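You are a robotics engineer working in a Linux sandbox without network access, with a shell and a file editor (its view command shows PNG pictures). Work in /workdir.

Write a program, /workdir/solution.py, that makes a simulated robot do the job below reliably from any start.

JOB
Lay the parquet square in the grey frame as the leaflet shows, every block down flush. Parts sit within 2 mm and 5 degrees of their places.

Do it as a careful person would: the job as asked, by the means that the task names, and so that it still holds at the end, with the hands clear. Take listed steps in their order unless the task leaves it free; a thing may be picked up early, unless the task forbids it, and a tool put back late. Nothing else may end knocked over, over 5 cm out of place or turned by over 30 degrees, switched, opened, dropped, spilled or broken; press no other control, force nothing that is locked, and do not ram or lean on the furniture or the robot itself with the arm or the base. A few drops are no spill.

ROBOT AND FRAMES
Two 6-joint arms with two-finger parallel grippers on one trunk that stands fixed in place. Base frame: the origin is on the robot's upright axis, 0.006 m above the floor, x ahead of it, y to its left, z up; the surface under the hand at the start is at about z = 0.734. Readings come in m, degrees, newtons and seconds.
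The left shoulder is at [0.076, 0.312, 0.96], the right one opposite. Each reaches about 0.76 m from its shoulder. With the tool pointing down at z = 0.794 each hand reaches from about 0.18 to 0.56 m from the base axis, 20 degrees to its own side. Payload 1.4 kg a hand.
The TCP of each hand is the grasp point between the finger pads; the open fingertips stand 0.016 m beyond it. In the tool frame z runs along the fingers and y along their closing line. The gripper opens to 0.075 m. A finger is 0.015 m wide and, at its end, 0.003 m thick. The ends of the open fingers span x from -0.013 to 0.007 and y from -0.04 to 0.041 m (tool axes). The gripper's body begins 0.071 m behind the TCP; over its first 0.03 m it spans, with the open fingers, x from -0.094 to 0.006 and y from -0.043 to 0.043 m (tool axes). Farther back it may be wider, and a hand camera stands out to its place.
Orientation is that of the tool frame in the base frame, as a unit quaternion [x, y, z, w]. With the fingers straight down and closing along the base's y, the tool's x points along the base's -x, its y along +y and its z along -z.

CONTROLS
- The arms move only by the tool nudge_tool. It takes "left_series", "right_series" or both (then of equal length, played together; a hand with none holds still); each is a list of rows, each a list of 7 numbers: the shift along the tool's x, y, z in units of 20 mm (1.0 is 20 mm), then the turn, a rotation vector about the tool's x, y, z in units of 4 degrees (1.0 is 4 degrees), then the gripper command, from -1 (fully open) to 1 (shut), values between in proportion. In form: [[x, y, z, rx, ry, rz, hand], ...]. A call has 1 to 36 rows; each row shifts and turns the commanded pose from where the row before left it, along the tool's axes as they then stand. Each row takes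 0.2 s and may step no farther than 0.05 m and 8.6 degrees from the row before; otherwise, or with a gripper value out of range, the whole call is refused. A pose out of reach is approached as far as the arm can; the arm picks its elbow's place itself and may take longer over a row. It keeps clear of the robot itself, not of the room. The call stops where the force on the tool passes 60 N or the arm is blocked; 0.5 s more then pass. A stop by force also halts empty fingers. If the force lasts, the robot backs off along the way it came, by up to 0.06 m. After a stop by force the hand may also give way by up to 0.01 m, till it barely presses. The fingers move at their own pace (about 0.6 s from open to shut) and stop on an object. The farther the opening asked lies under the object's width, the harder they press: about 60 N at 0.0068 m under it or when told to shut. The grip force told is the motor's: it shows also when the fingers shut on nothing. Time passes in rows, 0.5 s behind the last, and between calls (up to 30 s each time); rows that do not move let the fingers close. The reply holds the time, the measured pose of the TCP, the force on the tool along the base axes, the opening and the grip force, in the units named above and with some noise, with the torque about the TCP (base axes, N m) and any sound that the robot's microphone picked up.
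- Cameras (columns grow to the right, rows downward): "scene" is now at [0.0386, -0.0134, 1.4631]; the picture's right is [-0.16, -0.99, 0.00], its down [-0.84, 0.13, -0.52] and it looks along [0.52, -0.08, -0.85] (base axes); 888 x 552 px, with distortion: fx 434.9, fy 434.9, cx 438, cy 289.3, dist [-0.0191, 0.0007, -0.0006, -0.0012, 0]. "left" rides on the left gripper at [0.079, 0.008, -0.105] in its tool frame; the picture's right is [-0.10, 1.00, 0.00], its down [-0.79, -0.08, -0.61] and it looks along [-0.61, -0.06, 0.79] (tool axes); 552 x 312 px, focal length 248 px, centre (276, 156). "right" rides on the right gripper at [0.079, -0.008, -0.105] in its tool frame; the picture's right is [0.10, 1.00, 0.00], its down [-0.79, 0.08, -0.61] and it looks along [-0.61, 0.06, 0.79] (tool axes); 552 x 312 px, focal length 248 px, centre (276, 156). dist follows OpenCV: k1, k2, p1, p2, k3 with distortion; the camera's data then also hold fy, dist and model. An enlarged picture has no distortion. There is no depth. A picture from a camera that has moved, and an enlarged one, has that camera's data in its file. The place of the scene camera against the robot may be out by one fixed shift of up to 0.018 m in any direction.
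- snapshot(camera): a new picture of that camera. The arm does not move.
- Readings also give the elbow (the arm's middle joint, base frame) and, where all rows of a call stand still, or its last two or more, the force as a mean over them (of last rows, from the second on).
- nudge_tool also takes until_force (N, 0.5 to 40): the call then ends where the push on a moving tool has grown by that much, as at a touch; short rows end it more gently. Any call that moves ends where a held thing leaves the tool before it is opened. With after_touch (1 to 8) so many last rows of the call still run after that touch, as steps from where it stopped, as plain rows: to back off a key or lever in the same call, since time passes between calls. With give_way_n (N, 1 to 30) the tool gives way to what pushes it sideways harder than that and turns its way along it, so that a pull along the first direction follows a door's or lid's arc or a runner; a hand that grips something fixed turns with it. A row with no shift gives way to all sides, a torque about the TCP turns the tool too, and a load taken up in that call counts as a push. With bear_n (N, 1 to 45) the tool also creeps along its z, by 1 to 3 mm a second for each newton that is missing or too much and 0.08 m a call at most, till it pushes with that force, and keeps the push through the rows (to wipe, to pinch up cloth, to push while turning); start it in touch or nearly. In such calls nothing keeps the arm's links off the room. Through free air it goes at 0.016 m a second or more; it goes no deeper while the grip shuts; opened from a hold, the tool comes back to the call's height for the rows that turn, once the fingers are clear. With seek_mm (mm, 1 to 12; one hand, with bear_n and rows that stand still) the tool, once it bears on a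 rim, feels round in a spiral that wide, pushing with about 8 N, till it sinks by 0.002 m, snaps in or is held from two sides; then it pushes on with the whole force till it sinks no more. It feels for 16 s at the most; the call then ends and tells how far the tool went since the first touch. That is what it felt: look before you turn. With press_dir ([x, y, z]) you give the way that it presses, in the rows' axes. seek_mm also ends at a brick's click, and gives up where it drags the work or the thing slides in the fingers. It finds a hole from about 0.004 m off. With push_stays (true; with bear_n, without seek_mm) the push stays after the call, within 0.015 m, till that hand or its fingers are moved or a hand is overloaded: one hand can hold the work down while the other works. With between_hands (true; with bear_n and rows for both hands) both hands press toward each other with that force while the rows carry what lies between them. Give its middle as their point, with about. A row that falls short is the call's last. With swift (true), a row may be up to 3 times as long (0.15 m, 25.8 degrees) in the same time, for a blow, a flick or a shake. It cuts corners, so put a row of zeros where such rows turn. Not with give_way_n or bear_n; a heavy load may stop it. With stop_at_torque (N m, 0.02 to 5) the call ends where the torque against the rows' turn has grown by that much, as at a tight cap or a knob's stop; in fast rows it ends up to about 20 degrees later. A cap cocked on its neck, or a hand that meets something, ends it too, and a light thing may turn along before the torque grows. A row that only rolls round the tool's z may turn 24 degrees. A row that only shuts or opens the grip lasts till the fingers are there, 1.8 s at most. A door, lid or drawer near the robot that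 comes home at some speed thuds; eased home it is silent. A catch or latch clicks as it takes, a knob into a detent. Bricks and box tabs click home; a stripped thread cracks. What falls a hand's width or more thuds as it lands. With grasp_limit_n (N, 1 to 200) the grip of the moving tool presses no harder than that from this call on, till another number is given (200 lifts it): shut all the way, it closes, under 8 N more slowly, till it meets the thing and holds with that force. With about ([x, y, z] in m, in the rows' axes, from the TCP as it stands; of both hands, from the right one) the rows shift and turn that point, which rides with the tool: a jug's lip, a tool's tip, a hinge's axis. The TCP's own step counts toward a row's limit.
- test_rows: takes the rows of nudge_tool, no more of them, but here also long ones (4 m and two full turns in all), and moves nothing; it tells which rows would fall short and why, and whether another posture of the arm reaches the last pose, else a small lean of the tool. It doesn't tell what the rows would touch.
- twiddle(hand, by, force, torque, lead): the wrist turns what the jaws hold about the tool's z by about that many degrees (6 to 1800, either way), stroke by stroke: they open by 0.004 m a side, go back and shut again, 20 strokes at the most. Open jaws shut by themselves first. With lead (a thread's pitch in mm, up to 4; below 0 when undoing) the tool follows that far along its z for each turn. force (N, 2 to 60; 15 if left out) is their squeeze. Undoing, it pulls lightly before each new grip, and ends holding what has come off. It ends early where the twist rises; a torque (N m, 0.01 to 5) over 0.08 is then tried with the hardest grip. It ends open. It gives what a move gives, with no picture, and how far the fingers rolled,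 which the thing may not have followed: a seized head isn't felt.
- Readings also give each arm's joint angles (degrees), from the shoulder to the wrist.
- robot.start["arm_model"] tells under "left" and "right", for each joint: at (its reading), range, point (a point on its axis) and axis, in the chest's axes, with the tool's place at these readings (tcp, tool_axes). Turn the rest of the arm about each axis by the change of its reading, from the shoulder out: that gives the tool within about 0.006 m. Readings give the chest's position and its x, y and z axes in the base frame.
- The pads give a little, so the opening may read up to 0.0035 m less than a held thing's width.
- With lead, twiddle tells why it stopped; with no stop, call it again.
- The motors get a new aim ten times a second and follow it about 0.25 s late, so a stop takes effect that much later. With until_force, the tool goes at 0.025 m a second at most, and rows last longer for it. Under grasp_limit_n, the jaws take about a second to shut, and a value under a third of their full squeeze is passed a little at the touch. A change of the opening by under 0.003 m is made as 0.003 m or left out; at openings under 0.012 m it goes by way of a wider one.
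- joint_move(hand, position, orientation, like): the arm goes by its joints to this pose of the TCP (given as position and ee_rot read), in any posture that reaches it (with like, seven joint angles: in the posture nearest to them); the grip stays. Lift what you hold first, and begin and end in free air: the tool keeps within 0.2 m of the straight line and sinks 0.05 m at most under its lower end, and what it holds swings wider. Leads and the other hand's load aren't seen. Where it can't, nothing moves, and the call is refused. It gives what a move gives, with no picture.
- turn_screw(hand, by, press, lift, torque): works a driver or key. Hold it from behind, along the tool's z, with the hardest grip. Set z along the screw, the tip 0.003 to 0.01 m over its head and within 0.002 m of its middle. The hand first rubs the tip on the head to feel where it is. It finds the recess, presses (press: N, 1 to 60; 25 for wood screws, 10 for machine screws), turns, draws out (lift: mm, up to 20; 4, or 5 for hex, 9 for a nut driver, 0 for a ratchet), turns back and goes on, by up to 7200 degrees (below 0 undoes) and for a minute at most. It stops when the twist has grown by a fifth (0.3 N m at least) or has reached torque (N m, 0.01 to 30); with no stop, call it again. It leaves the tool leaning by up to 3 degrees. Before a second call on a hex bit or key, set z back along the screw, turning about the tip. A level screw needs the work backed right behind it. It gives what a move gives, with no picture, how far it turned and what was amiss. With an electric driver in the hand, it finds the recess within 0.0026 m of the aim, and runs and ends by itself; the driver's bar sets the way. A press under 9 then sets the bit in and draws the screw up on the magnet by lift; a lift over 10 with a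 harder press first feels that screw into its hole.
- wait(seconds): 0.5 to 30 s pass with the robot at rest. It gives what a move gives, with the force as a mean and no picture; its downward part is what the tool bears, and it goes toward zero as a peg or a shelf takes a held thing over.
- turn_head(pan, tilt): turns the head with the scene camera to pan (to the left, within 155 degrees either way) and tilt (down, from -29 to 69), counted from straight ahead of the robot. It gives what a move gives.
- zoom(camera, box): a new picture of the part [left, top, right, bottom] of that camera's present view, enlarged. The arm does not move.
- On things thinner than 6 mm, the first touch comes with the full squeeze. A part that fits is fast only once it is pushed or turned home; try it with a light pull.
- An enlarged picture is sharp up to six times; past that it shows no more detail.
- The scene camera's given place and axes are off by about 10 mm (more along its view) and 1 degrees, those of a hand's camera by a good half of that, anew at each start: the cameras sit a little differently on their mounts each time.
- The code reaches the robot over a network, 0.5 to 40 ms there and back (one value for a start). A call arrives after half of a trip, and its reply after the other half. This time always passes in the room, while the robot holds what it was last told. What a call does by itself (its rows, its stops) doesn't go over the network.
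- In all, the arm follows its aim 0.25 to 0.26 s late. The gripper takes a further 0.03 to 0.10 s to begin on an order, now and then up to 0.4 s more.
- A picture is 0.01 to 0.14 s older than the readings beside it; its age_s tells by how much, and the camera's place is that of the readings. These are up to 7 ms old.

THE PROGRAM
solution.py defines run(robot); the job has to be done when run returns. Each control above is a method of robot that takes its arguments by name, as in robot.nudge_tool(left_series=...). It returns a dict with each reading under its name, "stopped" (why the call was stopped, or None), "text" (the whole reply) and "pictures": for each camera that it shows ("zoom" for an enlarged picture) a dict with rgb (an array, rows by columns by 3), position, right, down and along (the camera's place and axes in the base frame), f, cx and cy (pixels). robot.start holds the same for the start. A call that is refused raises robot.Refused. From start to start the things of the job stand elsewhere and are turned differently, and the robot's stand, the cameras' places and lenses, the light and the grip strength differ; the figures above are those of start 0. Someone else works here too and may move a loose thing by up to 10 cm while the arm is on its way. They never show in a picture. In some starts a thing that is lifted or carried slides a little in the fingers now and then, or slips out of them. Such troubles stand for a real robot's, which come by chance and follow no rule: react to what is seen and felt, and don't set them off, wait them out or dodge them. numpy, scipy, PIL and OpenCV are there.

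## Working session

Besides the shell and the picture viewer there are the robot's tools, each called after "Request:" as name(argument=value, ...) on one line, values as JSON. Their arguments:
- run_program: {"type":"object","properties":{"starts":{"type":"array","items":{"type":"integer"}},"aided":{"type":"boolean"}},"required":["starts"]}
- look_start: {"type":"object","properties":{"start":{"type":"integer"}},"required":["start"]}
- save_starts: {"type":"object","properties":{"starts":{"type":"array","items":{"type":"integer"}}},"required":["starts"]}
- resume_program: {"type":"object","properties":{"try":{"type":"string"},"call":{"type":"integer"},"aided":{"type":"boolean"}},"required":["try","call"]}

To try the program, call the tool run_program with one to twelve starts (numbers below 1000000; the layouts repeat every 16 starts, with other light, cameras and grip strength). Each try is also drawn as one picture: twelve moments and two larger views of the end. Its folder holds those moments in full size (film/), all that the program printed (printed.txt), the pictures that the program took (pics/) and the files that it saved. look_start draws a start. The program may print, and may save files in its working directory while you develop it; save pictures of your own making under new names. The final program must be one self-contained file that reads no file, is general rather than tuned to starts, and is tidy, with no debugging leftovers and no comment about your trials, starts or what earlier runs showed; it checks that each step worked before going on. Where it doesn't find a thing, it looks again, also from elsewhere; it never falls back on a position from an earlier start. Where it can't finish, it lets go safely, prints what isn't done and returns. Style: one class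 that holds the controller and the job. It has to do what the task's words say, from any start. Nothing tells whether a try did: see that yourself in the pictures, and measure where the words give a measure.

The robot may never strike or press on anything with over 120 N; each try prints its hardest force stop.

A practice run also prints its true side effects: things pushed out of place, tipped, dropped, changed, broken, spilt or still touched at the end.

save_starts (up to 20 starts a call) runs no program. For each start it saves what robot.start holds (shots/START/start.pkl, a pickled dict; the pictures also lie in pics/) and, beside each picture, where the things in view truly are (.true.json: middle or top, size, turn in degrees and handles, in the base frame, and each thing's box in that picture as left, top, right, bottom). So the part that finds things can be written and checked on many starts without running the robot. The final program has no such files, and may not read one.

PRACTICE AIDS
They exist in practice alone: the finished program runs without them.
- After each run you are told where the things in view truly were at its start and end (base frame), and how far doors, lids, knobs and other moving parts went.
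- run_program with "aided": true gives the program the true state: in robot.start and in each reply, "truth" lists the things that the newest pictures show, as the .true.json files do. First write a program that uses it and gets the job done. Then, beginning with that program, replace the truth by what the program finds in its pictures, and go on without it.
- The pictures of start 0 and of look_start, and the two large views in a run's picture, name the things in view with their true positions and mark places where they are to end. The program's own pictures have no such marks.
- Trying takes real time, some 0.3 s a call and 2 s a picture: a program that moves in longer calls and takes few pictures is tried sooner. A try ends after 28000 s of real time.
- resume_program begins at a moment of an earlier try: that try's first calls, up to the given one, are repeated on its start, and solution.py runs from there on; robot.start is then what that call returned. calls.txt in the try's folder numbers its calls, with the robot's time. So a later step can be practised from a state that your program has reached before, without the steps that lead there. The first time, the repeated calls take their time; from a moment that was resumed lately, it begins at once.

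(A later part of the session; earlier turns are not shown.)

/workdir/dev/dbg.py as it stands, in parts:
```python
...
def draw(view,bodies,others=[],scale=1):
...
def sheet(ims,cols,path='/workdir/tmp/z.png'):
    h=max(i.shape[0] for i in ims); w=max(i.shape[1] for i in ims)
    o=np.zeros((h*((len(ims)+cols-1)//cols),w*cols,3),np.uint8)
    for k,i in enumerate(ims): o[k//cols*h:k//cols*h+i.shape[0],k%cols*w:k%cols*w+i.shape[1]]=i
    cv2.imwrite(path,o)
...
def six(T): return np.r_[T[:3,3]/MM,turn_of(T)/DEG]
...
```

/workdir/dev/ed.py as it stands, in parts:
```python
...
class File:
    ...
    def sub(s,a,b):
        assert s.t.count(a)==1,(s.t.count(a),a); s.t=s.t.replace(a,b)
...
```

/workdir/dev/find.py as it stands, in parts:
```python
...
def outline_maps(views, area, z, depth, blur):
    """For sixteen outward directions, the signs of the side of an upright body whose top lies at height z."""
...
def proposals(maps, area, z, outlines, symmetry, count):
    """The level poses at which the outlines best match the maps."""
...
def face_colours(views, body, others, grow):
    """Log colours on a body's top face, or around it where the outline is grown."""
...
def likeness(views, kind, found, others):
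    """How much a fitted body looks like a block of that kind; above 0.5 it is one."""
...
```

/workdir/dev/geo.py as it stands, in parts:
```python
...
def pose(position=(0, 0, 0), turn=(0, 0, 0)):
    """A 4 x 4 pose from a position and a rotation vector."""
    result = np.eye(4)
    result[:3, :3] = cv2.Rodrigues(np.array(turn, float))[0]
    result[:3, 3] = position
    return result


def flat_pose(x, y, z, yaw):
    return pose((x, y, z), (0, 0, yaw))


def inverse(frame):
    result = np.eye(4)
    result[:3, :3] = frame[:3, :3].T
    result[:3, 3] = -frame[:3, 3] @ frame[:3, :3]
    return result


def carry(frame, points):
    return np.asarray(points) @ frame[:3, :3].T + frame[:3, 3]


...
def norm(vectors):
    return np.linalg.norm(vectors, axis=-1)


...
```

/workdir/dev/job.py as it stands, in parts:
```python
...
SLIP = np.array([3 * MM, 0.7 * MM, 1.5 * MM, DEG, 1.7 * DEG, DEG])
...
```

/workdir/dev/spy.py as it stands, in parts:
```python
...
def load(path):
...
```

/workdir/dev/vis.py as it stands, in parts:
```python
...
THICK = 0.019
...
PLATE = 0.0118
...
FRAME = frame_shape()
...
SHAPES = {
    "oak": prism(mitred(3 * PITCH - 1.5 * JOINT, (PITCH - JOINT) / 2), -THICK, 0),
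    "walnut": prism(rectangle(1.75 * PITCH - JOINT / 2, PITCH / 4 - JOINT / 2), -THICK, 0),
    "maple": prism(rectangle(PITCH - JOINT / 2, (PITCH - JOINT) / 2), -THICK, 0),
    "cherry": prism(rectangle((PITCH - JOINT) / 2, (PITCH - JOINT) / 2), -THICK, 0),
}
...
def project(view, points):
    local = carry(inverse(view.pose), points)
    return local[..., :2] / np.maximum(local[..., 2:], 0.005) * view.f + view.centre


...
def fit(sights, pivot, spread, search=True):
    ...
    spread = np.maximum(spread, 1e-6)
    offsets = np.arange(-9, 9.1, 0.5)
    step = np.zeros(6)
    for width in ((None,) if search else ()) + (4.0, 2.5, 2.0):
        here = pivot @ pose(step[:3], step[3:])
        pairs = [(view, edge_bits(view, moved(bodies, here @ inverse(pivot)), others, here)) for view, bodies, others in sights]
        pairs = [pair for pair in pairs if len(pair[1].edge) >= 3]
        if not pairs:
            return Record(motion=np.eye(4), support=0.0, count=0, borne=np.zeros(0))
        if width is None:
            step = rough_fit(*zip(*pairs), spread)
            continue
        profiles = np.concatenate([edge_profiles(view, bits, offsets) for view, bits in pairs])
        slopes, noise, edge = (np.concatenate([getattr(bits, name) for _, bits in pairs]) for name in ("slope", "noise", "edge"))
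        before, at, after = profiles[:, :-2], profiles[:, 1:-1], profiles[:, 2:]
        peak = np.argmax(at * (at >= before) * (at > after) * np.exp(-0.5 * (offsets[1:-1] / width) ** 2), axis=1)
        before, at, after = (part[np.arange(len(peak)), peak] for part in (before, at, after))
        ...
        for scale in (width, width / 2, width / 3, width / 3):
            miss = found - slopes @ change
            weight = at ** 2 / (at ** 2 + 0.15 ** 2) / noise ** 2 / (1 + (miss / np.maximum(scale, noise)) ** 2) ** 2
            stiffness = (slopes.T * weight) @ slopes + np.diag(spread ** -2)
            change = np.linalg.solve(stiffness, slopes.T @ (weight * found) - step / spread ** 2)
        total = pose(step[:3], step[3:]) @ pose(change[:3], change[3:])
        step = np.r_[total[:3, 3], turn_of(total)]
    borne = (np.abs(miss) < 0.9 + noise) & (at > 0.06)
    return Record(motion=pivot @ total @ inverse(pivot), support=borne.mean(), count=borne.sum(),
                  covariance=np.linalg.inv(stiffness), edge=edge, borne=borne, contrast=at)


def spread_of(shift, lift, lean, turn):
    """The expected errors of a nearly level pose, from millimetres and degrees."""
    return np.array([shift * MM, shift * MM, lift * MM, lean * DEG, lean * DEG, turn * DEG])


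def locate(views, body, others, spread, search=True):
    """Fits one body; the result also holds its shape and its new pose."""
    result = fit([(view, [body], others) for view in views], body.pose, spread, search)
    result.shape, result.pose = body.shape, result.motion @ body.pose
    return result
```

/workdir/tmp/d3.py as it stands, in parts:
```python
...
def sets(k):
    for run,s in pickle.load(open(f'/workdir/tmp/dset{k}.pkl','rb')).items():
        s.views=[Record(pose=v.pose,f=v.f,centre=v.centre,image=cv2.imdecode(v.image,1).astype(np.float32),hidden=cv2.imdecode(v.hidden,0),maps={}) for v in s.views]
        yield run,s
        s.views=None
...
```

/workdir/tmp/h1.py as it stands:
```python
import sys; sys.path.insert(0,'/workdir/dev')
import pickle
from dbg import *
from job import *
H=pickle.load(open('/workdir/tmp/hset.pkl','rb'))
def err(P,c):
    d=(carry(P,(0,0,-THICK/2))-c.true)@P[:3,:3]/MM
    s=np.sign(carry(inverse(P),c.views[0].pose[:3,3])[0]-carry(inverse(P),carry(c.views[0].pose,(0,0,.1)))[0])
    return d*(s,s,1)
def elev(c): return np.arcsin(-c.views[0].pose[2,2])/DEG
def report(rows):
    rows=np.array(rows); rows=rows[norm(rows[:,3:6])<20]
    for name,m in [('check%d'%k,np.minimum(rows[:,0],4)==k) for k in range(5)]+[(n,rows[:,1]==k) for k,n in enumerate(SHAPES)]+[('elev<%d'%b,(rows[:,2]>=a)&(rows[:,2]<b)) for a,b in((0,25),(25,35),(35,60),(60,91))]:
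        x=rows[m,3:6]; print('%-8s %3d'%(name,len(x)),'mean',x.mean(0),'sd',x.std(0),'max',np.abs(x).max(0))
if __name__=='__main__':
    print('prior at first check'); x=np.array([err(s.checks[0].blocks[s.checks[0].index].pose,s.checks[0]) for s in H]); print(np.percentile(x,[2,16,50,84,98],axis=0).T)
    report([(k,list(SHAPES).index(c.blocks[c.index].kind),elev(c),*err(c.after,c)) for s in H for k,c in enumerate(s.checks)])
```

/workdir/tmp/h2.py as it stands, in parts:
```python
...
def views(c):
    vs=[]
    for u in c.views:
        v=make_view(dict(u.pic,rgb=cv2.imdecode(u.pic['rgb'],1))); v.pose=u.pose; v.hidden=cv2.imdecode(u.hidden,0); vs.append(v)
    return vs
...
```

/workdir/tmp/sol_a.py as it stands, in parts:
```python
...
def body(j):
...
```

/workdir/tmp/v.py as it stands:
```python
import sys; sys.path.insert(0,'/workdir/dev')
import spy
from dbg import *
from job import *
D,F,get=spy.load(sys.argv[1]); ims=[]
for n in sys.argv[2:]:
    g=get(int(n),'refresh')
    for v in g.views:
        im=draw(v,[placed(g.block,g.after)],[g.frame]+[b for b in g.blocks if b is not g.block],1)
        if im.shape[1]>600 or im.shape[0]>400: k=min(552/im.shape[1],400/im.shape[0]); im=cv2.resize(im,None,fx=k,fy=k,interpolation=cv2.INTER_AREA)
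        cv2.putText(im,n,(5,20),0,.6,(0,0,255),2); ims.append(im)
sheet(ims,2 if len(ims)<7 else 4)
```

View /workdir/runs/023_start20/film.png

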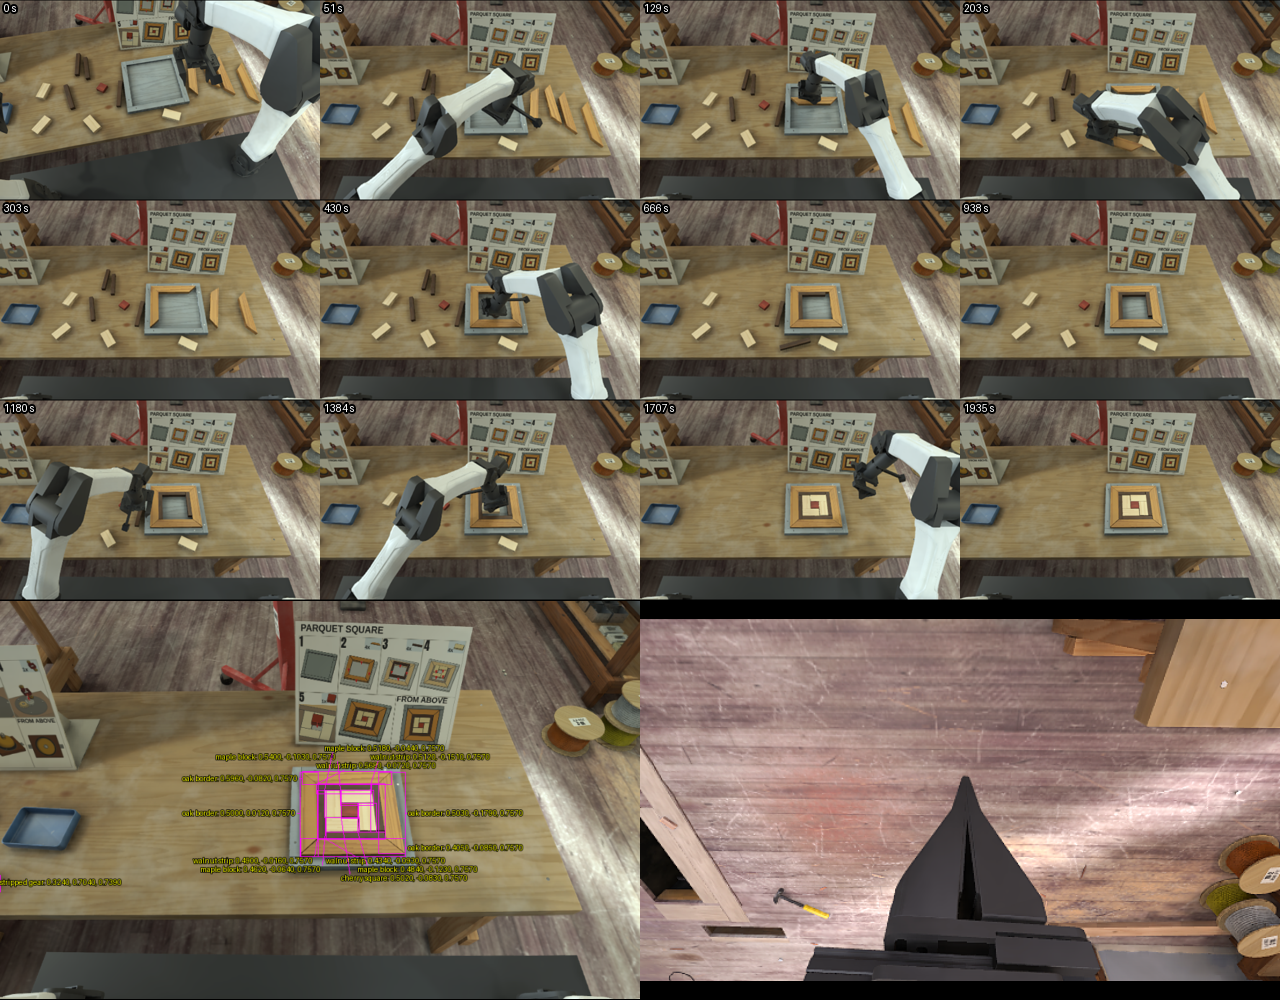

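```bash
cd /workdir && cat > tmp/q1.py <<'E'
import sys; sys.path.insert(0,'/workdir/dev')
import spy
from dbg import *
from job import *
D,F,get=spy.load('runs/023_start20')
for f in F[::40]:
    print(f.n, max(np.abs(b.pose[:3,:3]@b.pose[:3,:3].T-np.eye(3)).max() for b in f.blocks))
E
python3 tmp/q1.py; head -40 runs/023_start20/trace.txt | cut -c1-150; cat tmp/d2.py; cat tmp/d3.py; cat dev/geo.py | head -60
```

```text
24 2.6645352591003757e-15
128 9.103828801926284e-15
217 7.365219545363288e-13
298 5.965494764836876e-11
355 4.831982147734948e-09
416 1.304623016284978e-07
505 1.1741526508846079e-06
551 3.170142013098065e-05
595 0.0008555721191966237
623 0.0228454647955032
657 0.187772721587518
688 0.09151758409463695
731 0.10208260452872608
751 0.000677669189947494
756 0.018136737879611564
   1 drive 15 miss [-1.2  0.1  0.6  0.3  0.2  0.4] F [ 1.  1. -1.] gap 75.0 
   2 drive 25 miss [-1.3  2.2  1.4  0.   0.5  0.1] F [ 1.  1. -0.] gap 75.0 
   2 find_workplace
   8 survey
  15   add_block maple <-158.1 293.4 7.2 y34.1 t0.0>
  15   add_block maple <-121.9 503.4 7.1 y138.7 t0.0>
  15   add_block oak <-89.8 -432.5 7.1 y177.7 t0.0>
  15   add_block maple <-183.4 -45.8 7.0 y62.6 t0.0>
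  15   add_block maple <49.2 509.5 7.2 y158.7 t0.0>
  15   add_block oak <-28.9 -337.5 6.9 y179.2 t0.0>
  15   add_block cherry <13.5 241.6 7.2 y52.8 t0.0>
  15   add_block oak <18.8 -279.0 6.9 y-179.2 t0.0>
  15   add_block walnut <176.8 354.0 7.1 y176.9 t0.0>
  15   add_block oak <3.6 -190.6 6.8 y168.1 t0.1>
  15   add_block walnut <-4.7 392.8 7.1 y14.8 t0.0>
  15   add_block walnut <143.6 310.6 7.2 y4.5 t0.0>
  15 calibrate left
  15   travel left <-143.0 130.7 184.2 y179.5 t0.0>
  17     drive 42 miss [-0.1  1.6 -0.4  0.3  0.3  0.2] F [ 0. -0.  2.] gap 75.0 
  18   drive 2 miss [-0.1  0.1 -0.1  0.1  0.  -0. ] F [0. 0. 0.] gap 75.0 
  20   drive 2 miss [-0.6  0.3 -2.6 -0.   0.2  0.1] F [ 1. -1.  1.] gap 48.9 
  22   drive 2 miss [-1.   0.5 -3.   0.1  0.3  0.1] F [-2.  1. -2.] gap 23.1 
  23   fingers 1.00 [-2.46 -1.12 -5.3  -0.55 -0.4  -0.11]
  24   look left sup 0.98 n225 [-21.89   9.92  -1.6    1.46   1.32   0.43]
  24   travel left <-121.1 276.8 104.7 y119.5 t10.0>
  25     drive 29 miss [ 0.5 -0.3 -0.5 -0.   0.1 -0. ] F [ 2. -1.  0.] gap 23.1 
  26   look left sup 0.99 n78 [ 0.82 -1.72 -0.13 -0.39  0.09  0.28]
  26   travel left <-126.3 -20.6 105.2 y-120.5 t10.0>
  28     drive 45 miss [-0.7  1.6 -1.9  0.4 -0.1  0. ] F [ 3. -3. -1.] gap 23.1 
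  29   look left sup 1.00 n135 [-2.05  3.78 -5.06  0.25  0.17  0.24]
  29 calibrate right
  29   travel right <-144.0 1.2 184.2 y179.5 t0.0>
  31     drive 38 miss [ 1.6  0.1 -7.4 -0.6 -0.3 -0.2] F [-0.  1.  0.] gap 23.1 
  33     drive 41 miss [-2.   0.4 -1.3 -0.3  0.5  0.2] F [-1.  0. -0.] gap 75.0 
  34   drive 2 miss [-0.1  0.   0.1 -0.1  0.1  0. ] F [0. 0. 1.] gap 75.0 
  36   drive 2 miss [-0.4 -0.1 -0.8 -0.1  0.1  0. ] F [-0. -1.  0.] gap 48.9 
  38   drive 2 miss [-0.4 -0.2 -0.8 -0.1  0.1  0. ] F [ 1. -0.  1.] gap 23.1 
  39   fingers 1.00 [-7.85  2.63  3.92 -0.17 -0.5   0.93]
  40   look right sup 0.98 n227 [-19.85  -5.09  -1.23  -4.     1.55  -0.74]
  40   travel right <-122.2 147.3 104.7 y119.5 t10.0>
"""First-survey candidates of all logged runs, with features and truth labels."""
import sys,glob,pickle,os,re; sys.path.insert(0,'/workdir/dev')
import spy,job,kin
from job import *
L=kin.layouts(); out={}
p='/workdir/tmp/dset%s.pkl'%sys.argv[1]
runs=sorted(r for r in glob.glob('/workdir/runs/0*_start*') if os.path.exists(r+'/fits.pkl') and int(r.split('/')[-1][:3])>=int(sys.argv[2]))[int(sys.argv[1])::2]
for run in runs:
    j=Parquet(spy.Replay(run)); got=[]
    def disc(views,corners,lift): got.append((views,corners)); raise EOFError
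    j.discover=disc
    try: j.work()
    except EOFError: pass
    if not got: print(run,'no'); continue
    views,corners=got[0]; l=L[int(re.search(r'start(\d+)',run).group(1))%16]; X=j.frame.pose@inverse(l['frame'])
    out[run.split('/')[-1]]=Record(views=[Record(pose=v.pose,f=v.f,centre=v.centre,image=cv2.imencode('.png',v.image.astype(np.uint8))[1],hidden=cv2.imencode('.png',v.hidden)[1]) for v in views],corners=corners,frame=j.frame.pose,leaflet=j.leaflet.pose,truth=[(k,carry(X,c)) for k,c,y in l['blocks']])
pickle.dump(out,open(p,'wb')); print(list(out))
import sys,glob,pickle,os,re; sys.path.insert(0,'/workdir/dev')
import job
from job import *
def sets(k):
    for run,s in pickle.load(open(f'/workdir/tmp/dset{k}.pkl','rb')).items():
        s.views=[Record(pose=v.pose,f=v.f,centre=v.centre,image=cv2.imdecode(v.image,1).astype(np.float32),hidden=cv2.imdecode(v.hidden,0),maps={}) for v in s.views]
        yield run,s
        s.views=None
if __name__=='__main__':
  out={}
  for run,s in sets(sys.argv[1]):
    area=np.array([s.corners.min(0),s.corners.max(0)])[:,:2]; z=s.frame[2,3]-PLATE+THICK; known=[Record(shape=FRAME,pose=s.frame)]
    maps=outline_maps(s.views,area,z,THICK,4); C=[]
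    for kind in PATTERN:
        for g in proposals(maps,area,z,[SHAPES[kind].outline],SYMMETRY[kind],25):
            f=locate(s.views,Record(shape=SHAPES[kind],pose=g),known,spread_of(4,.5,.1,3)); f.kind=kind; f.score=likeness(s.views,kind,f,known)
            f.true=any(k==kind and norm(c[:2]-f.pose[:2,3])<.015 for k,c in s.truth)
            if f.score>.2: C.append(f)
    K=[]
    for f in sorted(C,key=lambda f:-f.score):
        if not any(overlap(f,o) for o in known+K): K.append(f)
    out[run]=K
    print(run,sum(f.true for f in K),'low',[(f.kind[0],'%.2f/%.2f'%(f.score,f.support)) for f in K if f.true][-2:],'false',[(f.kind[0],'%.2f/%.2f'%(f.score,f.support),f.pose[:2,3].round(2).tolist()) for f in K if not f.true and f.score>.42][:3])
  pickle.dump(out,open(f'/workdir/tmp/dcand{sys.argv[1]}.pkl','wb'))
import itertools
from types import SimpleNamespace as Record

import cv2
import numpy as np
from scipy import ndimage, optimize
from scipy.spatial.transform import Rotation

MM = 0.001
DEG = np.pi / 180
UP = np.array([0.0, 0.0, 1.0])
SIDE = {"left": 1, "right": -1}

# The arms: yaw, shoulder, elbow, wrist pitch, wrist swing, roll.
JOINT_LOW = np.array([-140, -88, 22, -88, -88, -118]) * DEG
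JOINT_HIGH = np.array([140, 118, 175, 88, 88, 118]) * DEG
UPPER_ARM = 0.264
FOREARM = np.array([-0.06, 0.0, 0.245])
WRIST_LINK = 0.074
WRIST_TO_TCP = np.array([0.044, 0.0, 0.1663])
FULL_GAP = 0.075


def pose(position=(0, 0, 0), turn=(0, 0, 0)):
    """A 4 x 4 pose from a position and a rotation vector."""
    result = np.eye(4)
    result[:3, :3] = cv2.Rodrigues(np.array(turn, float))[0]
    result[:3, 3] = position
    return result


def flat_pose(x, y, z, yaw):
    return pose((x, y, z), (0, 0, yaw))


def inverse(frame):
    result = np.eye(4)
    result[:3, :3] = frame[:3, :3].T
    result[:3, 3] = -frame[:3, 3] @ frame[:3, :3]
    return result


def carry(frame, points):
    return np.asarray(points) @ frame[:3, :3].T + frame[:3, 3]


def shifted(frame, shift):
    return pose(shift) @ frame


def turn_of(frame):
    return Rotation.from_matrix(frame[:3, :3]).as_rotvec()


def yaw_of(frame):
    return np.arctan2(frame[1, 0], frame[0, 0])


def wrap(angle, period=2 * np.pi):
    return (angle + period / 2) % period - period / 2
```

```bash
cd /workdir && mkdir -p bak6 && cp dev/*.py bak6/ && cd dev && cat ed.py && python3 - <<'E'
from ed import File
with File('vis.py') as f:
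    f.sub("return Record(motion=np.eye(4), support=0.0,","return Record(pose=pivot, motion=np.eye(4), support=0.0,")
    f.sub("return Record(motion=pivot @ total @ inverse(pivot), support","return Record(pose=pivot @ total, motion=pivot @ total @ inverse(pivot), support")
    f.sub("    result.shape, result.pose = body.shape, result.motion @ body.pose\n","    result.shape = body.shape\n")
    f.sub('"""Fits one body; the result also holds its shape and its new pose."""','"""Fits one body; the result is a body too."""')
E
cd .. && (python3 tmp/d2.py 0 21 & python3 tmp/d2.py 1 21; wait) && (python3 tmp/d3.py 0 & python3 tmp/d3.py 1; wait)
```

```text
"""Helpers for scripted edits."""
class File:
    def __init__(s,n): s.p=f'/workdir/dev/{n}.py'; s.t=open(s.p).read()
    def __enter__(s): return s
    def __exit__(s,e,*a):
        if e is None: open(s.p,'w').write(s.t)
    def sub(s,a,b):
        assert s.t.count(a)==1,(s.t.count(a),a); s.t=s.t.replace(a,b)
    def cut(s,a,b,new):
        assert s.t.count(a)==1,(s.t.count(a),a); i=s.t.index(a); j=s.t.index(b,i+1) if b else len(s.t); s.t=s.t[:i]+new+s.t[j:]
['021_start10', '021_start14', '021_start5', '023_start16', '023_start18', '023_start20', '023_start24', '023_start26', '023_start28']
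['021_start13', '021_start4', '021_start7', '023_start17', '023_start19', '023_start22', '023_start25', '023_start27', '023_start31']
021_start13 13 low [('w', '1.15/0.99'), ('o', '1.15/1.00')] false []
021_start4 13 low [('w', '0.96/0.82'), ('w', '0.90/0.76')] false []
021_start7 13 low [('w', '1.14/0.95'), ('w', '1.10/0.97')] false []
023_start17 13 low [('o', '1.13/1.00'), ('w', '1.12/0.91')] false []
023_start19 13 low [('o', '1.14/1.00'), ('w', '1.12/0.98')] false []
023_start22 13 low [('o', '1.10/0.98'), ('w', '0.88/0.94')] false []
023_start25 13 low [('o', '1.13/1.00'), ('w', '1.03/0.86')] false []
023_start27 13 low [('w', '1.02/1.00'), ('w', '0.96/0.91')] false []
023_start31 13 low [('w', '0.86/0.76'), ('w', '0.85/0.92')] false []
021_start10 13 low [('o', '1.17/0.99'), ('o', '1.13/1.00')] false []
021_start14 13 low [('w', '1.12/0.99'), ('m', '1.09/0.96')] false []
021_start5 13 low [('w', '1.15/1.00'), ('o', '1.14/1.00')] false []
023_start16 13 low [('w', '1.10/0.95'), ('o', '1.08/0.99')] false []
023_start18 13 low [('w', '1.16/1.00'), ('o', '1.14/0.99')] false []
023_start20 12 low [('w', '0.97/0.93'), ('w', '0.81/0.85')] false []
023_start24 13 low [('w', '1.14/0.98'), ('o', '1.09/0.97')] false []
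023_start26 13 low [('o', '1.14/1.00'), ('c', '1.11/0.91')] false []
023_start28 13 low [('w', '1.08/0.95'), ('c', '1.03/0.83')] false []Traceback (most recent call last):
  File "<stdin>", line 2, in <module>
  File "/workdir/dev/ed.py", line 3, in __init__
    def __init__(s,n): s.p=f'/workdir/dev/{n}.py'; s.t=open(s.p).read()
                                                       ~~~~^^^^^
FileNotFoundError: [Errno 2] No such file or directory: '/workdir/dev/vis.py.py'
```

```bash
cd /workdir/dev && python3 - <<'E'
from ed import File
with File('vis') as f:
    f.sub("return Record(motion=np.eye(4), support=0.0,","return Record(pose=pivot, motion=np.eye(4), support=0.0,")
    f.sub("return Record(motion=pivot @ total @ inverse(pivot), support","return Record(pose=pivot @ total, motion=pivot @ total @ inverse(pivot), support")
    f.sub("    result.shape, result.pose = body.shape, result.motion @ body.pose\n","    result.shape = body.shape\n")
    f.sub('"""Fits one body; the result also holds its shape and its new pose."""','"""Fits one body; the result is a body too."""')
E
cd .. && cat > tmp/q2.py <<'E'
import sys; sys.path.insert(0,'/workdir/tmp')
from d3 import *
from dbg import *
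for run,s in sets(0):
    if run!='023_start20': continue
    area=np.array([s.corners.min(0),s.corners.max(0)])[:,:2]; z=s.frame[2,3]-PLATE+THICK; known=[Record(shape=FRAME,pose=s.frame)]
    maps=outline_maps(s.views,area,z,THICK,4)
    print([(carry(inverse(s.frame),c)/MM).round() for k,c in s.truth if k=='walnut'])
    for n,g in enumerate(proposals(maps,area,z,[SHAPES['walnut'].outline],2,60)):
        f=locate(s.views,Record(shape=SHAPES['walnut'],pose=g),known,spread_of(4,.5,.1,3))
        if norm((inverse(s.frame)@g)[:2,3]-(-.0326,.164))<.05: print(n,six(inverse(s.frame)@g),six(inverse(s.frame)@f.pose),f.support,likeness(s.views,'walnut',f,known))
    f=locate(s.views,Record(shape=SHAPES['walnut'],pose=s.frame@flat_pose(-.0326,.164,.0072,170.4*DEG)),known,spread_of(4,.5,.1,3)); print(six(inverse(s.frame)@f.pose),f.support,likeness(s.views,'walnut',f,known))
    print([np.median(face_colours(s.views,f,known,g),axis=0) for g in (-.005,.018)])
    v=min(s.views,key=lambda view: norm(project(view, f.pose[:3, 3]) / view.hidden.shape[::-1] - 0.5))
    sheet([draw(v,[f],known)],1)
E
python3 tmp/q2.py
```

```text
[array([-33., 164.,  -2.]), array([143., 310.,  -2.]), array([177., 354.,  -2.]), array([ -4., 393.,  -2.])]
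7 [-32.5  165.61   7.2    0.     0.   172.74] [-38.96 146.97   7.14  -0.     0.   176.61] 0.43902439024390244 0.0
9 [-40.82 125.67   7.2    0.     0.    -0.47] [-40.82 125.67   7.2    0.     0.    -0.47] 0.0 0.0
14 [-34.63 149.62   7.2    0.     0.   176.14] [-35.02 146.11   7.2   -0.    -0.   175.09] 0.6410256410256411 -0.1173278337105726
28 [ -6.8  127.4    7.2    0.     0.    -0.47] [ -6.8  127.4    7.2    0.     0.    -0.47] 0.0 0.0
49 [-10.66 145.43   7.2    0.     0.     9.72] [ -7.95 129.6    7.18  -0.     0.     0.3 ] 1.0 0.0
[-32.67 164.38   7.16   0.02   0.06 170.54] 1.0 0.9516000742713611
[array([4.63, 4.42, 4.16], dtype=float32), array([4.97, 4.81, 4.43], dtype=float32)]
```

View /workdir/tmp/z.png

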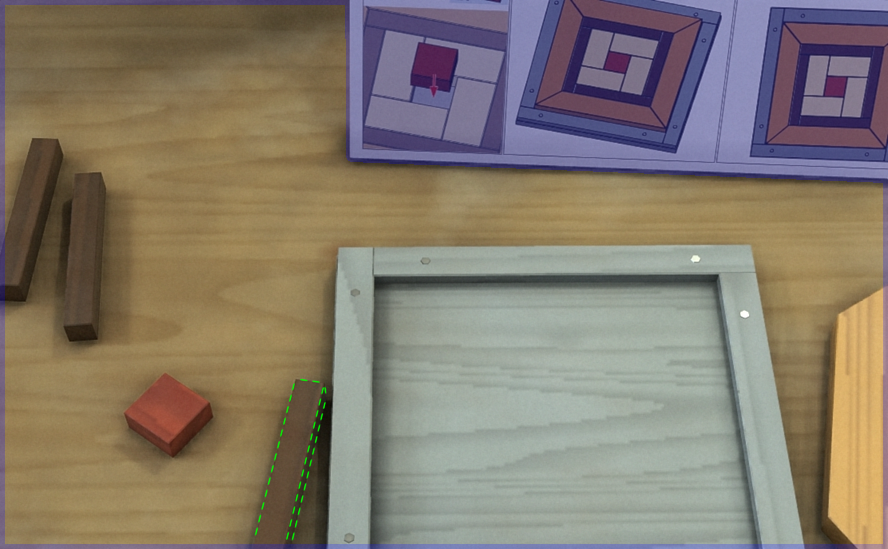

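```bash
cd /workdir && python3 tmp/v.py runs/023_start19 238 241 253; cat tmp/h2.py
```

```text
import sys; sys.path.insert(0,'/workdir/tmp')
from h1 import *
def views(c):
    vs=[]
    for u in c.views:
        v=make_view(dict(u.pic,rgb=cv2.imdecode(u.pic['rgb'],1))); v.pose=u.pose; v.hidden=cv2.imdecode(u.hidden,0); vs.append(v)
    return vs
def parts(s,c):
    B=[Record(**vars(b),shape=SHAPES[b.kind]) for b in c.blocks]; b=B.pop(c.index); V=views(c)
    for v in V[1:]: v.hidden[5:-5,5:-5]=0; hide_arm(v,[c.to_map@f for f in arm_frames(c.hand,arm_joints(c.hand,inverse(c.to_map)@c.tool))],c.gap)
    return V,b,[Record(shape=FRAME,pose=s.frame)]+B
if __name__=='__main__':
  mode=sys.argv[1]; rows=[]; sups=[]
  for i,s in enumerate(H):
    for k,c in enumerate(s.checks):
        V,b,O=parts(s,c)
        if k==0: hold=inverse(V[0].pose)@b.pose
        b.pose=V[0].pose@hold
        f=locate(V,b,O,np.array([3,.7,2,20,30,20])*MM if k==0 else spread_of(1,1,.7,.5))
        if f.support<.75:
            g=locate(V,b,O,np.array([6,.7,4,20,90,20])*MM)
            if g.support>f.support+.15: f=g
        if k==0 or mode=='chain': hold=inverse(V[0].pose)@f.pose
        e=err(f.pose,c); rows.append((k,list(SHAPES).index(b.kind),elev(c),*e)); sups.append(f.support)
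        if (np.abs(e).max()>2.3 or f.support<.7) and len(sys.argv)>2: print(i,k,s.run,c.n,b.kind,'el%.0f'%elev(c),'sup %.2f n%d'%(f.support,f.count),e.round(1),'prior',err(b.pose,c).round(1),'sd',(f.error[:3]/MM).round(1),'tilt',c.tilt,'%.1f'%(np.arccos(f.pose[2,2])/DEG),len(getattr(f,'pairs',[])))
  report(rows); print(np.percentile(sups,[0,1,5,50]))
```

View /workdir/tmp/z.png

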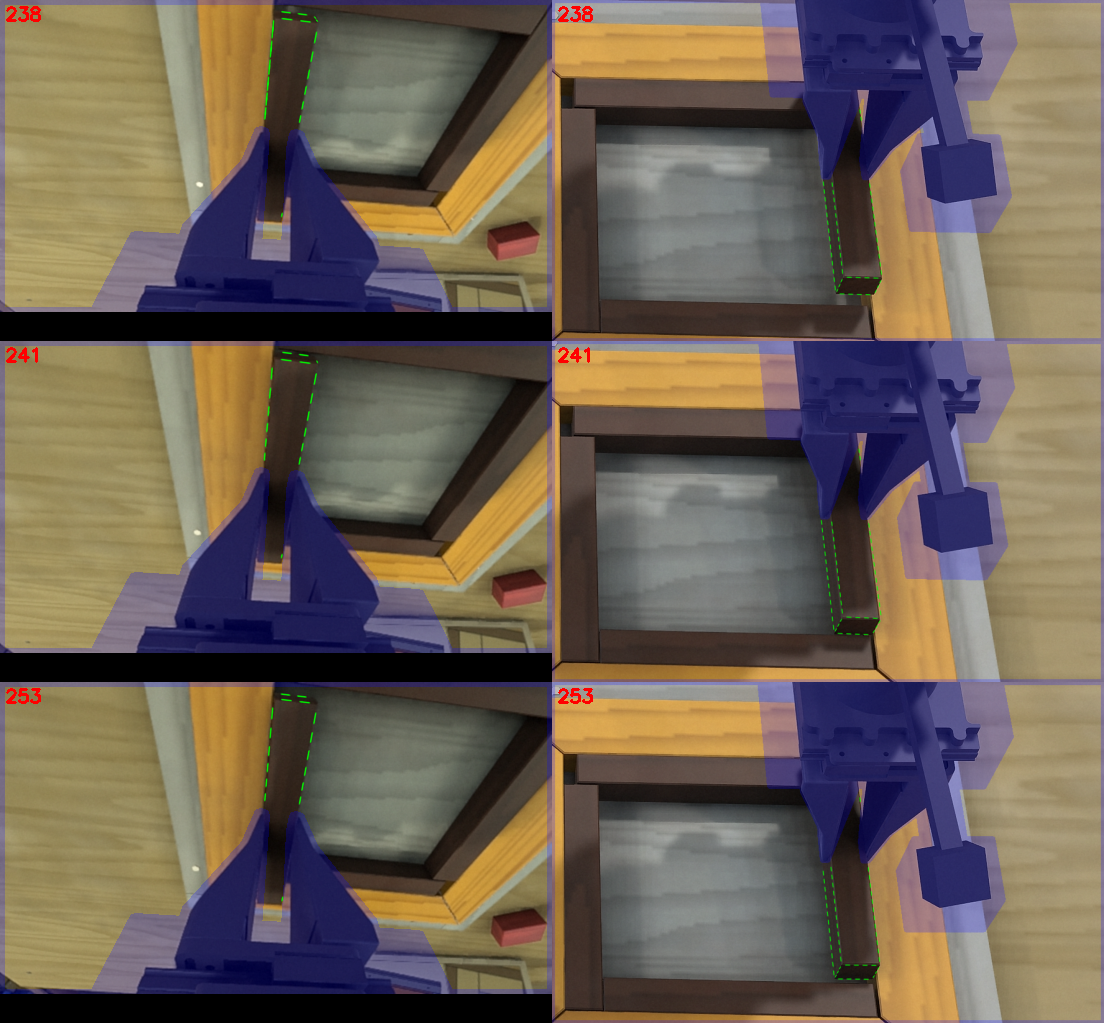

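```bash
cd /workdir && cat tmp/r2.py; ls tmp/r1.py && cat tmp/r1.py; cat > tmp/q3.py <<'E'
import sys; sys.path.insert(0,'/workdir/dev')
import spy
from dbg import *
from job import *
D,F,get=spy.load('runs/023_start19'); ims=[]
for n in (169,202,210,226,265):
    for k in range(len([f for f in F if f.n==n and f.what=='refresh'])):
        g=get(n,'refresh',k)
        if g.block.kind=='walnut' and 0.06<(inverse(g.frame.pose)@g.block.pose)[0,3]<.07:
            O=[g.frame]+[b for b in g.blocks if b is not g.block]
            for s in (spread_of(1,.1,.05,1),spread_of(7,.1,.05,6)):
                f=locate(g.views,g.block,O,s); print(n,six(inverse(g.block.goal)@f.pose).round(1),'%.2f'%f.support,{int(e):(int(f.borne[f.edge==e].sum()),int((f.edge==e).sum()),round(float(f.contrast[f.edge==e].mean()),2)) for e in np.unique(f.edge)})
            ims.append(draw(g.views[0],[f],O)[:300])
sheet(ims,2)
E
python3 tmp/q3.py
```

```text
import sys; sys.path.insert(0,'/workdir/dev')
import pickle,time
from dbg import *
from job import *
import vis
R=pickle.load(open('/workdir/tmp/rset.pkl','rb'))
def align(rs):
    T=np.eye(4); T[:2,3]=np.mean([t['centre'][:2] for t in rs[-1].truth if t['name'].startswith('oak')],0)-rs[-1].frame[:2,3]
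    for lim in (.012,.004,.002):
        A=[];B=[]
        for r in rs:
            for b in r.blocks:
                if b.goal is None or b.doubted: continue
                c=carry(T,b.pose[:3,3])[:2]; t=min((np.array(t['centre'][:2]) for t in r.truth),key=lambda t:norm(t-c))
                if norm(t-c)<lim: A.append(b.pose[:2,3]);B.append(t)
        A=np.array(A);B=np.array(B);a=A-A.mean(0);b=B-B.mean(0); y=np.arctan2((a[:,0]*b[:,1]-a[:,1]*b[:,0]).sum(),(a*b).sum())
        T=flat_pose(0,0,0,y); T[:2,3]=B.mean(0)-T[:2,:2]@A.mean(0)
    return inverse(T)
def cases(step=1):
    for run in sorted({r.run for r in R}):
        rs=[r for r in R if r.run==run]; T=align(rs); last=None
        for r in rs[::step]:
            key=[t['centre'] for t in r.truth]
            if key==last: continue
            last=key
            v=make_view(dict(r.pic,rgb=cv2.imdecode(r.pic['rgb'],1))); v.pose=r.pose; v.hidden=cv2.imdecode(r.hidden,0)
            j=Parquet.__new__(Parquet); j.arms=[]; j.frame=Record(shape=FRAME,pose=r.frame); j.bench=r.frame[2,3]-PLATE
            j.blocks=[Record(**vars(b),shape=SHAPES[b.kind]) for b in r.blocks]
            for b in j.blocks:
                ts=[carry(T,t['centre'])[:2] for t in r.truth if t['name'].startswith(b.kind)]
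                b.true=min(ts,key=lambda t:norm(t-b.pose[:2,3])) if ts else None
                if j.in_frame(b.pose):
                    bad=abs(b.pose[2,3]-j.level(b.pose)[2,3])>.0005; b.pose=j.level(b.pose)
                    if bad: b.pose[:2,3]=b.true
            yield r,v,j
if __name__=='__main__':
    rows=[]; t0=time.time(); rnd=np.random.default_rng(0)
    for r,v,j in cases():
        for b in sorted(j.blocks,key=lambda b:not b.doubted):
            if not j.in_frame(b.pose): continue
            o=[j.frame]+j.lying(b); f=locate([v],b,o,spread_of(1,.1,.05,1),b.doubted)
            if f.support<.85:
                g=locate([v],b,o,spread_of(6,.1,.05,5))
                if g.support-.05>f.support: f=g
            b.pose=f.pose; e=norm(f.pose[:2,3]-b.true)/MM
            d=(f.pose[:2,3]-b.true)@f.pose[:2,:2]/MM; rows.append((list(SHAPES).index(b.kind),f.support,e,b.doubted,*d))
            if (f.support<.83 or e>1.6) and len(sys.argv)>1: print(r.run,r.n,b.kind,'%.2f n%d e%.1f'%(f.support,f.count,e),b.doubted,[(k,int((f.edge==k).sum()),int(f.borne[f.edge==k].sum())) for k in range(12) if (~f.borne[f.edge==k]).any()])
    rows=np.array(rows)
    for k,n in enumerate(SHAPES):
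        x=rows[rows[:,0]==k]; print(n,len(x),'sup',np.percentile(x[:,1],[0,1,5,50]),'err',np.percentile(x[:,2],[50,90,99,100]),x[:,4:].mean(0),x[:,4:].std(0))
    print(time.time()-t0)
tmp/r1.py
import sys; sys.path.insert(0,'/workdir/dev')
import pickle
from dbg import *
from job import *
R=pickle.load(open('tmp/rset.pkl','rb'))
for run in sorted({r.run for r in R}):
    rs=[r for r in R if r.run==run]
    zs=[t['centre'][2] for t in rs[-1].truth if t['name'].startswith('oak')]; z=np.median(zs)
    for r in rs:
        for t in r.truth:
            if t['name'].split()[0] in SHAPES and (t['tilt'] not in (0,) or (abs(t['centre'][2]-z)>.0011 and abs(t['centre'][2]-z+.012)>.0011)): print(run,r.n,t['name'],round((t['centre'][2]-z)*1000),t['tilt'],t['foot_top_z'])
169 [ 0.6  1.1  0.  -0.  -0.   0. ] 0.87 {0: (19, 19, 0.24), 1: (2, 2, 0.24), 2: (14, 19, 0.63), 3: (0, 2, 0.01), 5: (1, 1, 0.25), 6: (16, 16, 1.03), 9: (2, 2, 0.21), 11: (1, 2, 0.05)}
169 [ 6.5  1.1 -0.  -0.   0.   0. ] 0.90 {0: (19, 19, 0.24), 1: (2, 2, 0.93), 2: (13, 19, 0.63), 3: (2, 2, 1.14), 6: (17, 17, 1.03), 9: (2, 2, 0.98), 11: (2, 2, 1.24)}
202 [ 0.6  1.1  0.  -0.  -0.   0. ] 0.87 {0: (19, 19, 0.24), 1: (2, 2, 0.23), 2: (14, 19, 0.63), 3: (0, 2, 0.01), 6: (16, 16, 1.05), 9: (2, 2, 0.19), 11: (1, 2, 0.05)}
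202 [ 6.6  1.1 -0.  -0.  -0.   0. ] 0.90 {0: (19, 19, 0.25), 1: (2, 2, 0.94), 2: (13, 19, 0.64), 3: (2, 2, 1.11), 6: (17, 17, 1.04), 9: (2, 2, 0.99), 11: (2, 2, 1.24)}
210 [ 0.6  1.1  0.  -0.  -0.   0. ] 0.84 {0: (19, 19, 0.24), 1: (2, 2, 0.22), 2: (13, 19, 0.64), 3: (0, 2, 0.02), 6: (16, 16, 1.05), 9: (2, 2, 0.17), 11: (0, 2, 0.04)}
210 [ 6.5  1.1 -0.  -0.  -0.  -0. ] 0.90 {0: (19, 19, 0.25), 1: (2, 2, 0.92), 2: (13, 19, 0.66), 3: (2, 2, 1.12), 6: (17, 17, 1.05), 9: (2, 2, 1.0), 11: (2, 2, 1.25)}
265 [ 0.4  1.   0.  -0.  -0.   0. ] 0.90 {0: (19, 19, 0.25), 1: (2, 2, 0.21), 2: (15, 19, 0.65), 3: (2, 2, 0.33), 6: (16, 16, 1.01), 9: (2, 2, 0.15), 11: (0, 2, 0.3)}
265 [ 0.4  1.   0.  -0.  -0.   0. ] 0.90 {0: (19, 19, 0.25), 1: (2, 2, 0.21), 2: (15, 19, 0.65), 3: (2, 2, 0.32), 6: (16, 16, 1.01), 9: (2, 2, 0.15), 11: (0, 2, 0.3)}
```

View /workdir/tmp/z.png

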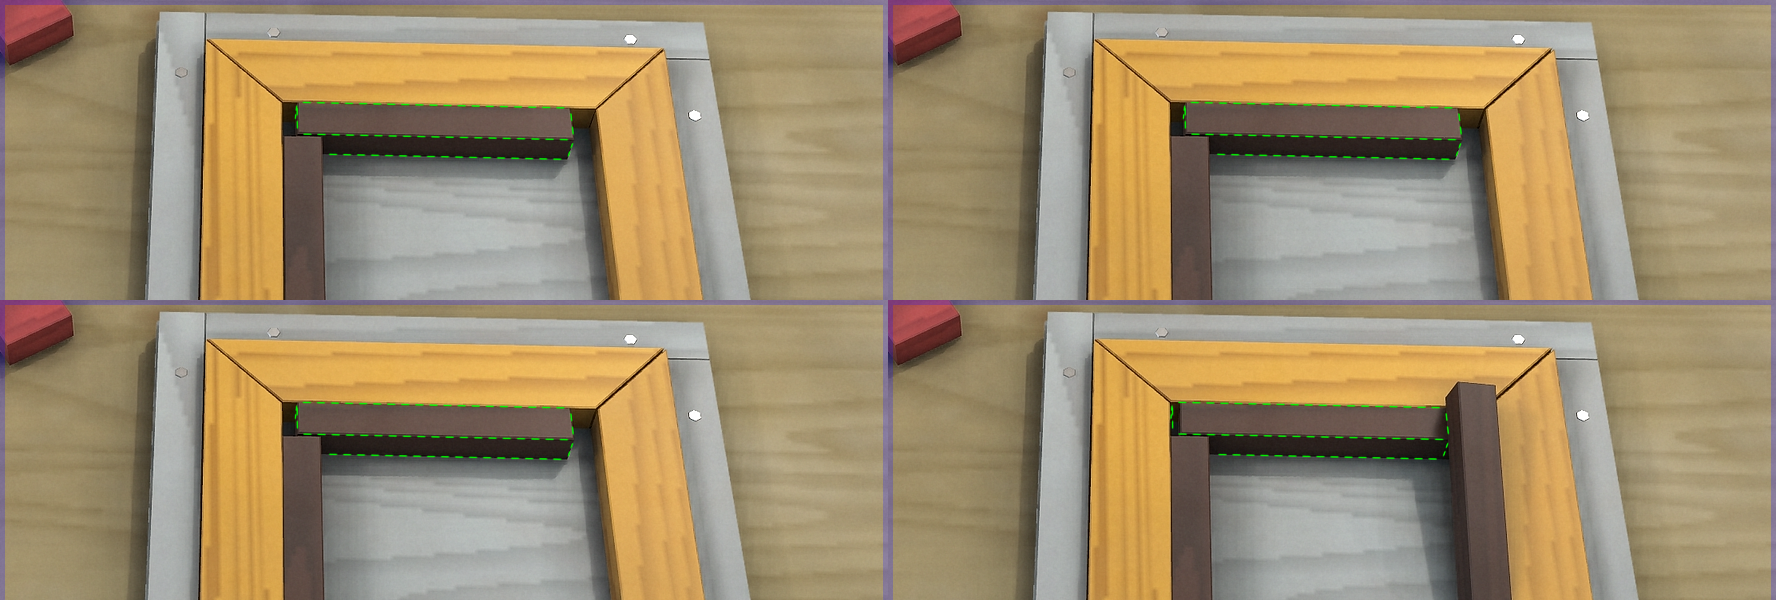

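```bash
cd /workdir && ls -d runs/0*_start* | while read r; do [ -f $r/fits.pkl ] && echo -n "$(basename $r) "; done; echo; cat > tmp/s1.py <<'E'
"""narrow/wide fits for all logged refreshes"""
import sys,glob,os,pickle; sys.path.insert(0,'/workdir/dev')
import spy
from dbg import *
from job import *
def clean(T):
    T=T.copy(); u,_,v=np.linalg.svd(T[:3,:3]); T[:3,:3]=u@v; return T
if __name__=='__main__':
  runs=sorted(r for r in glob.glob('/workdir/runs/0*_start*') if os.path.exists(r+'/fits.pkl') and int(r.split('/')[-1][:3])>=21)[int(sys.argv[1])::2]
  out=[]
  for run in runs:
    D,F,get=spy.load(run); seen={}
    for f in F:
        if f.what!='refresh': continue
        k=seen[f.n]=seen.get(f.n,-1)+1
        if not f.index: continue
        b=f.blocks[f.index[0]]; scene=D['log'][f.views[0].n-1][0]=='zoom'
        mode='hold' if b.held else 'flush' if len(f.views)>1 else 'pick' if not scene else 'laid' if b.goal is not None else 'loose'
        if mode in('flush','pick','loose'): continue
        g=get(f.n,'refresh',k)
        for c in g.blocks: c.pose=clean(c.pose)
        O=[g.frame]+[c for c in g.blocks if c is not g.block]
        S=(SLIP*.8,SLIP*(2,1,2.5,1.5,3,1.5)) if mode=='hold' else (spread_of(2.5 if b.doubted else 1,.1,.05,1),spread_of(7,.1,.05,6))
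        R=[locate(g.views,g.block,O,S[0],False)]+[locate(g.views,g.block,O,s) for s in S]
        for r in R: del r.shape
        out.append(Record(run=run[-11:].strip('/'),path=run,n=f.n,k=k,mode=mode,kind=b.kind,doubted=b.doubted,prior=g.block.pose,goal=b.goal,fits=R))
  pickle.dump(out,open(f'/workdir/tmp/sset{sys.argv[1]}.pkl','wb')); print(len(out))
E
time (python3 tmp/s1.py 0 & python3 tmp/s1.py 1; wait)
```

```text
015_start0 015_start3 016_start1 016_start12 016_start9 018_start10 018_start4 018_start5 018_start6 018_start7 018_start8 019_start11 019_start15 019_start3 019_start6 019_start8 021_start10 021_start13 021_start14 021_start4 021_start5 021_start7 023_start16 023_start17 023_start18 023_start19 023_start20 023_start22 023_start24 023_start25 023_start26 023_start27 023_start28 023_start31 
1686
2025
real	5m11.026s
user	9m31.789s
sys	0m1.127s
```

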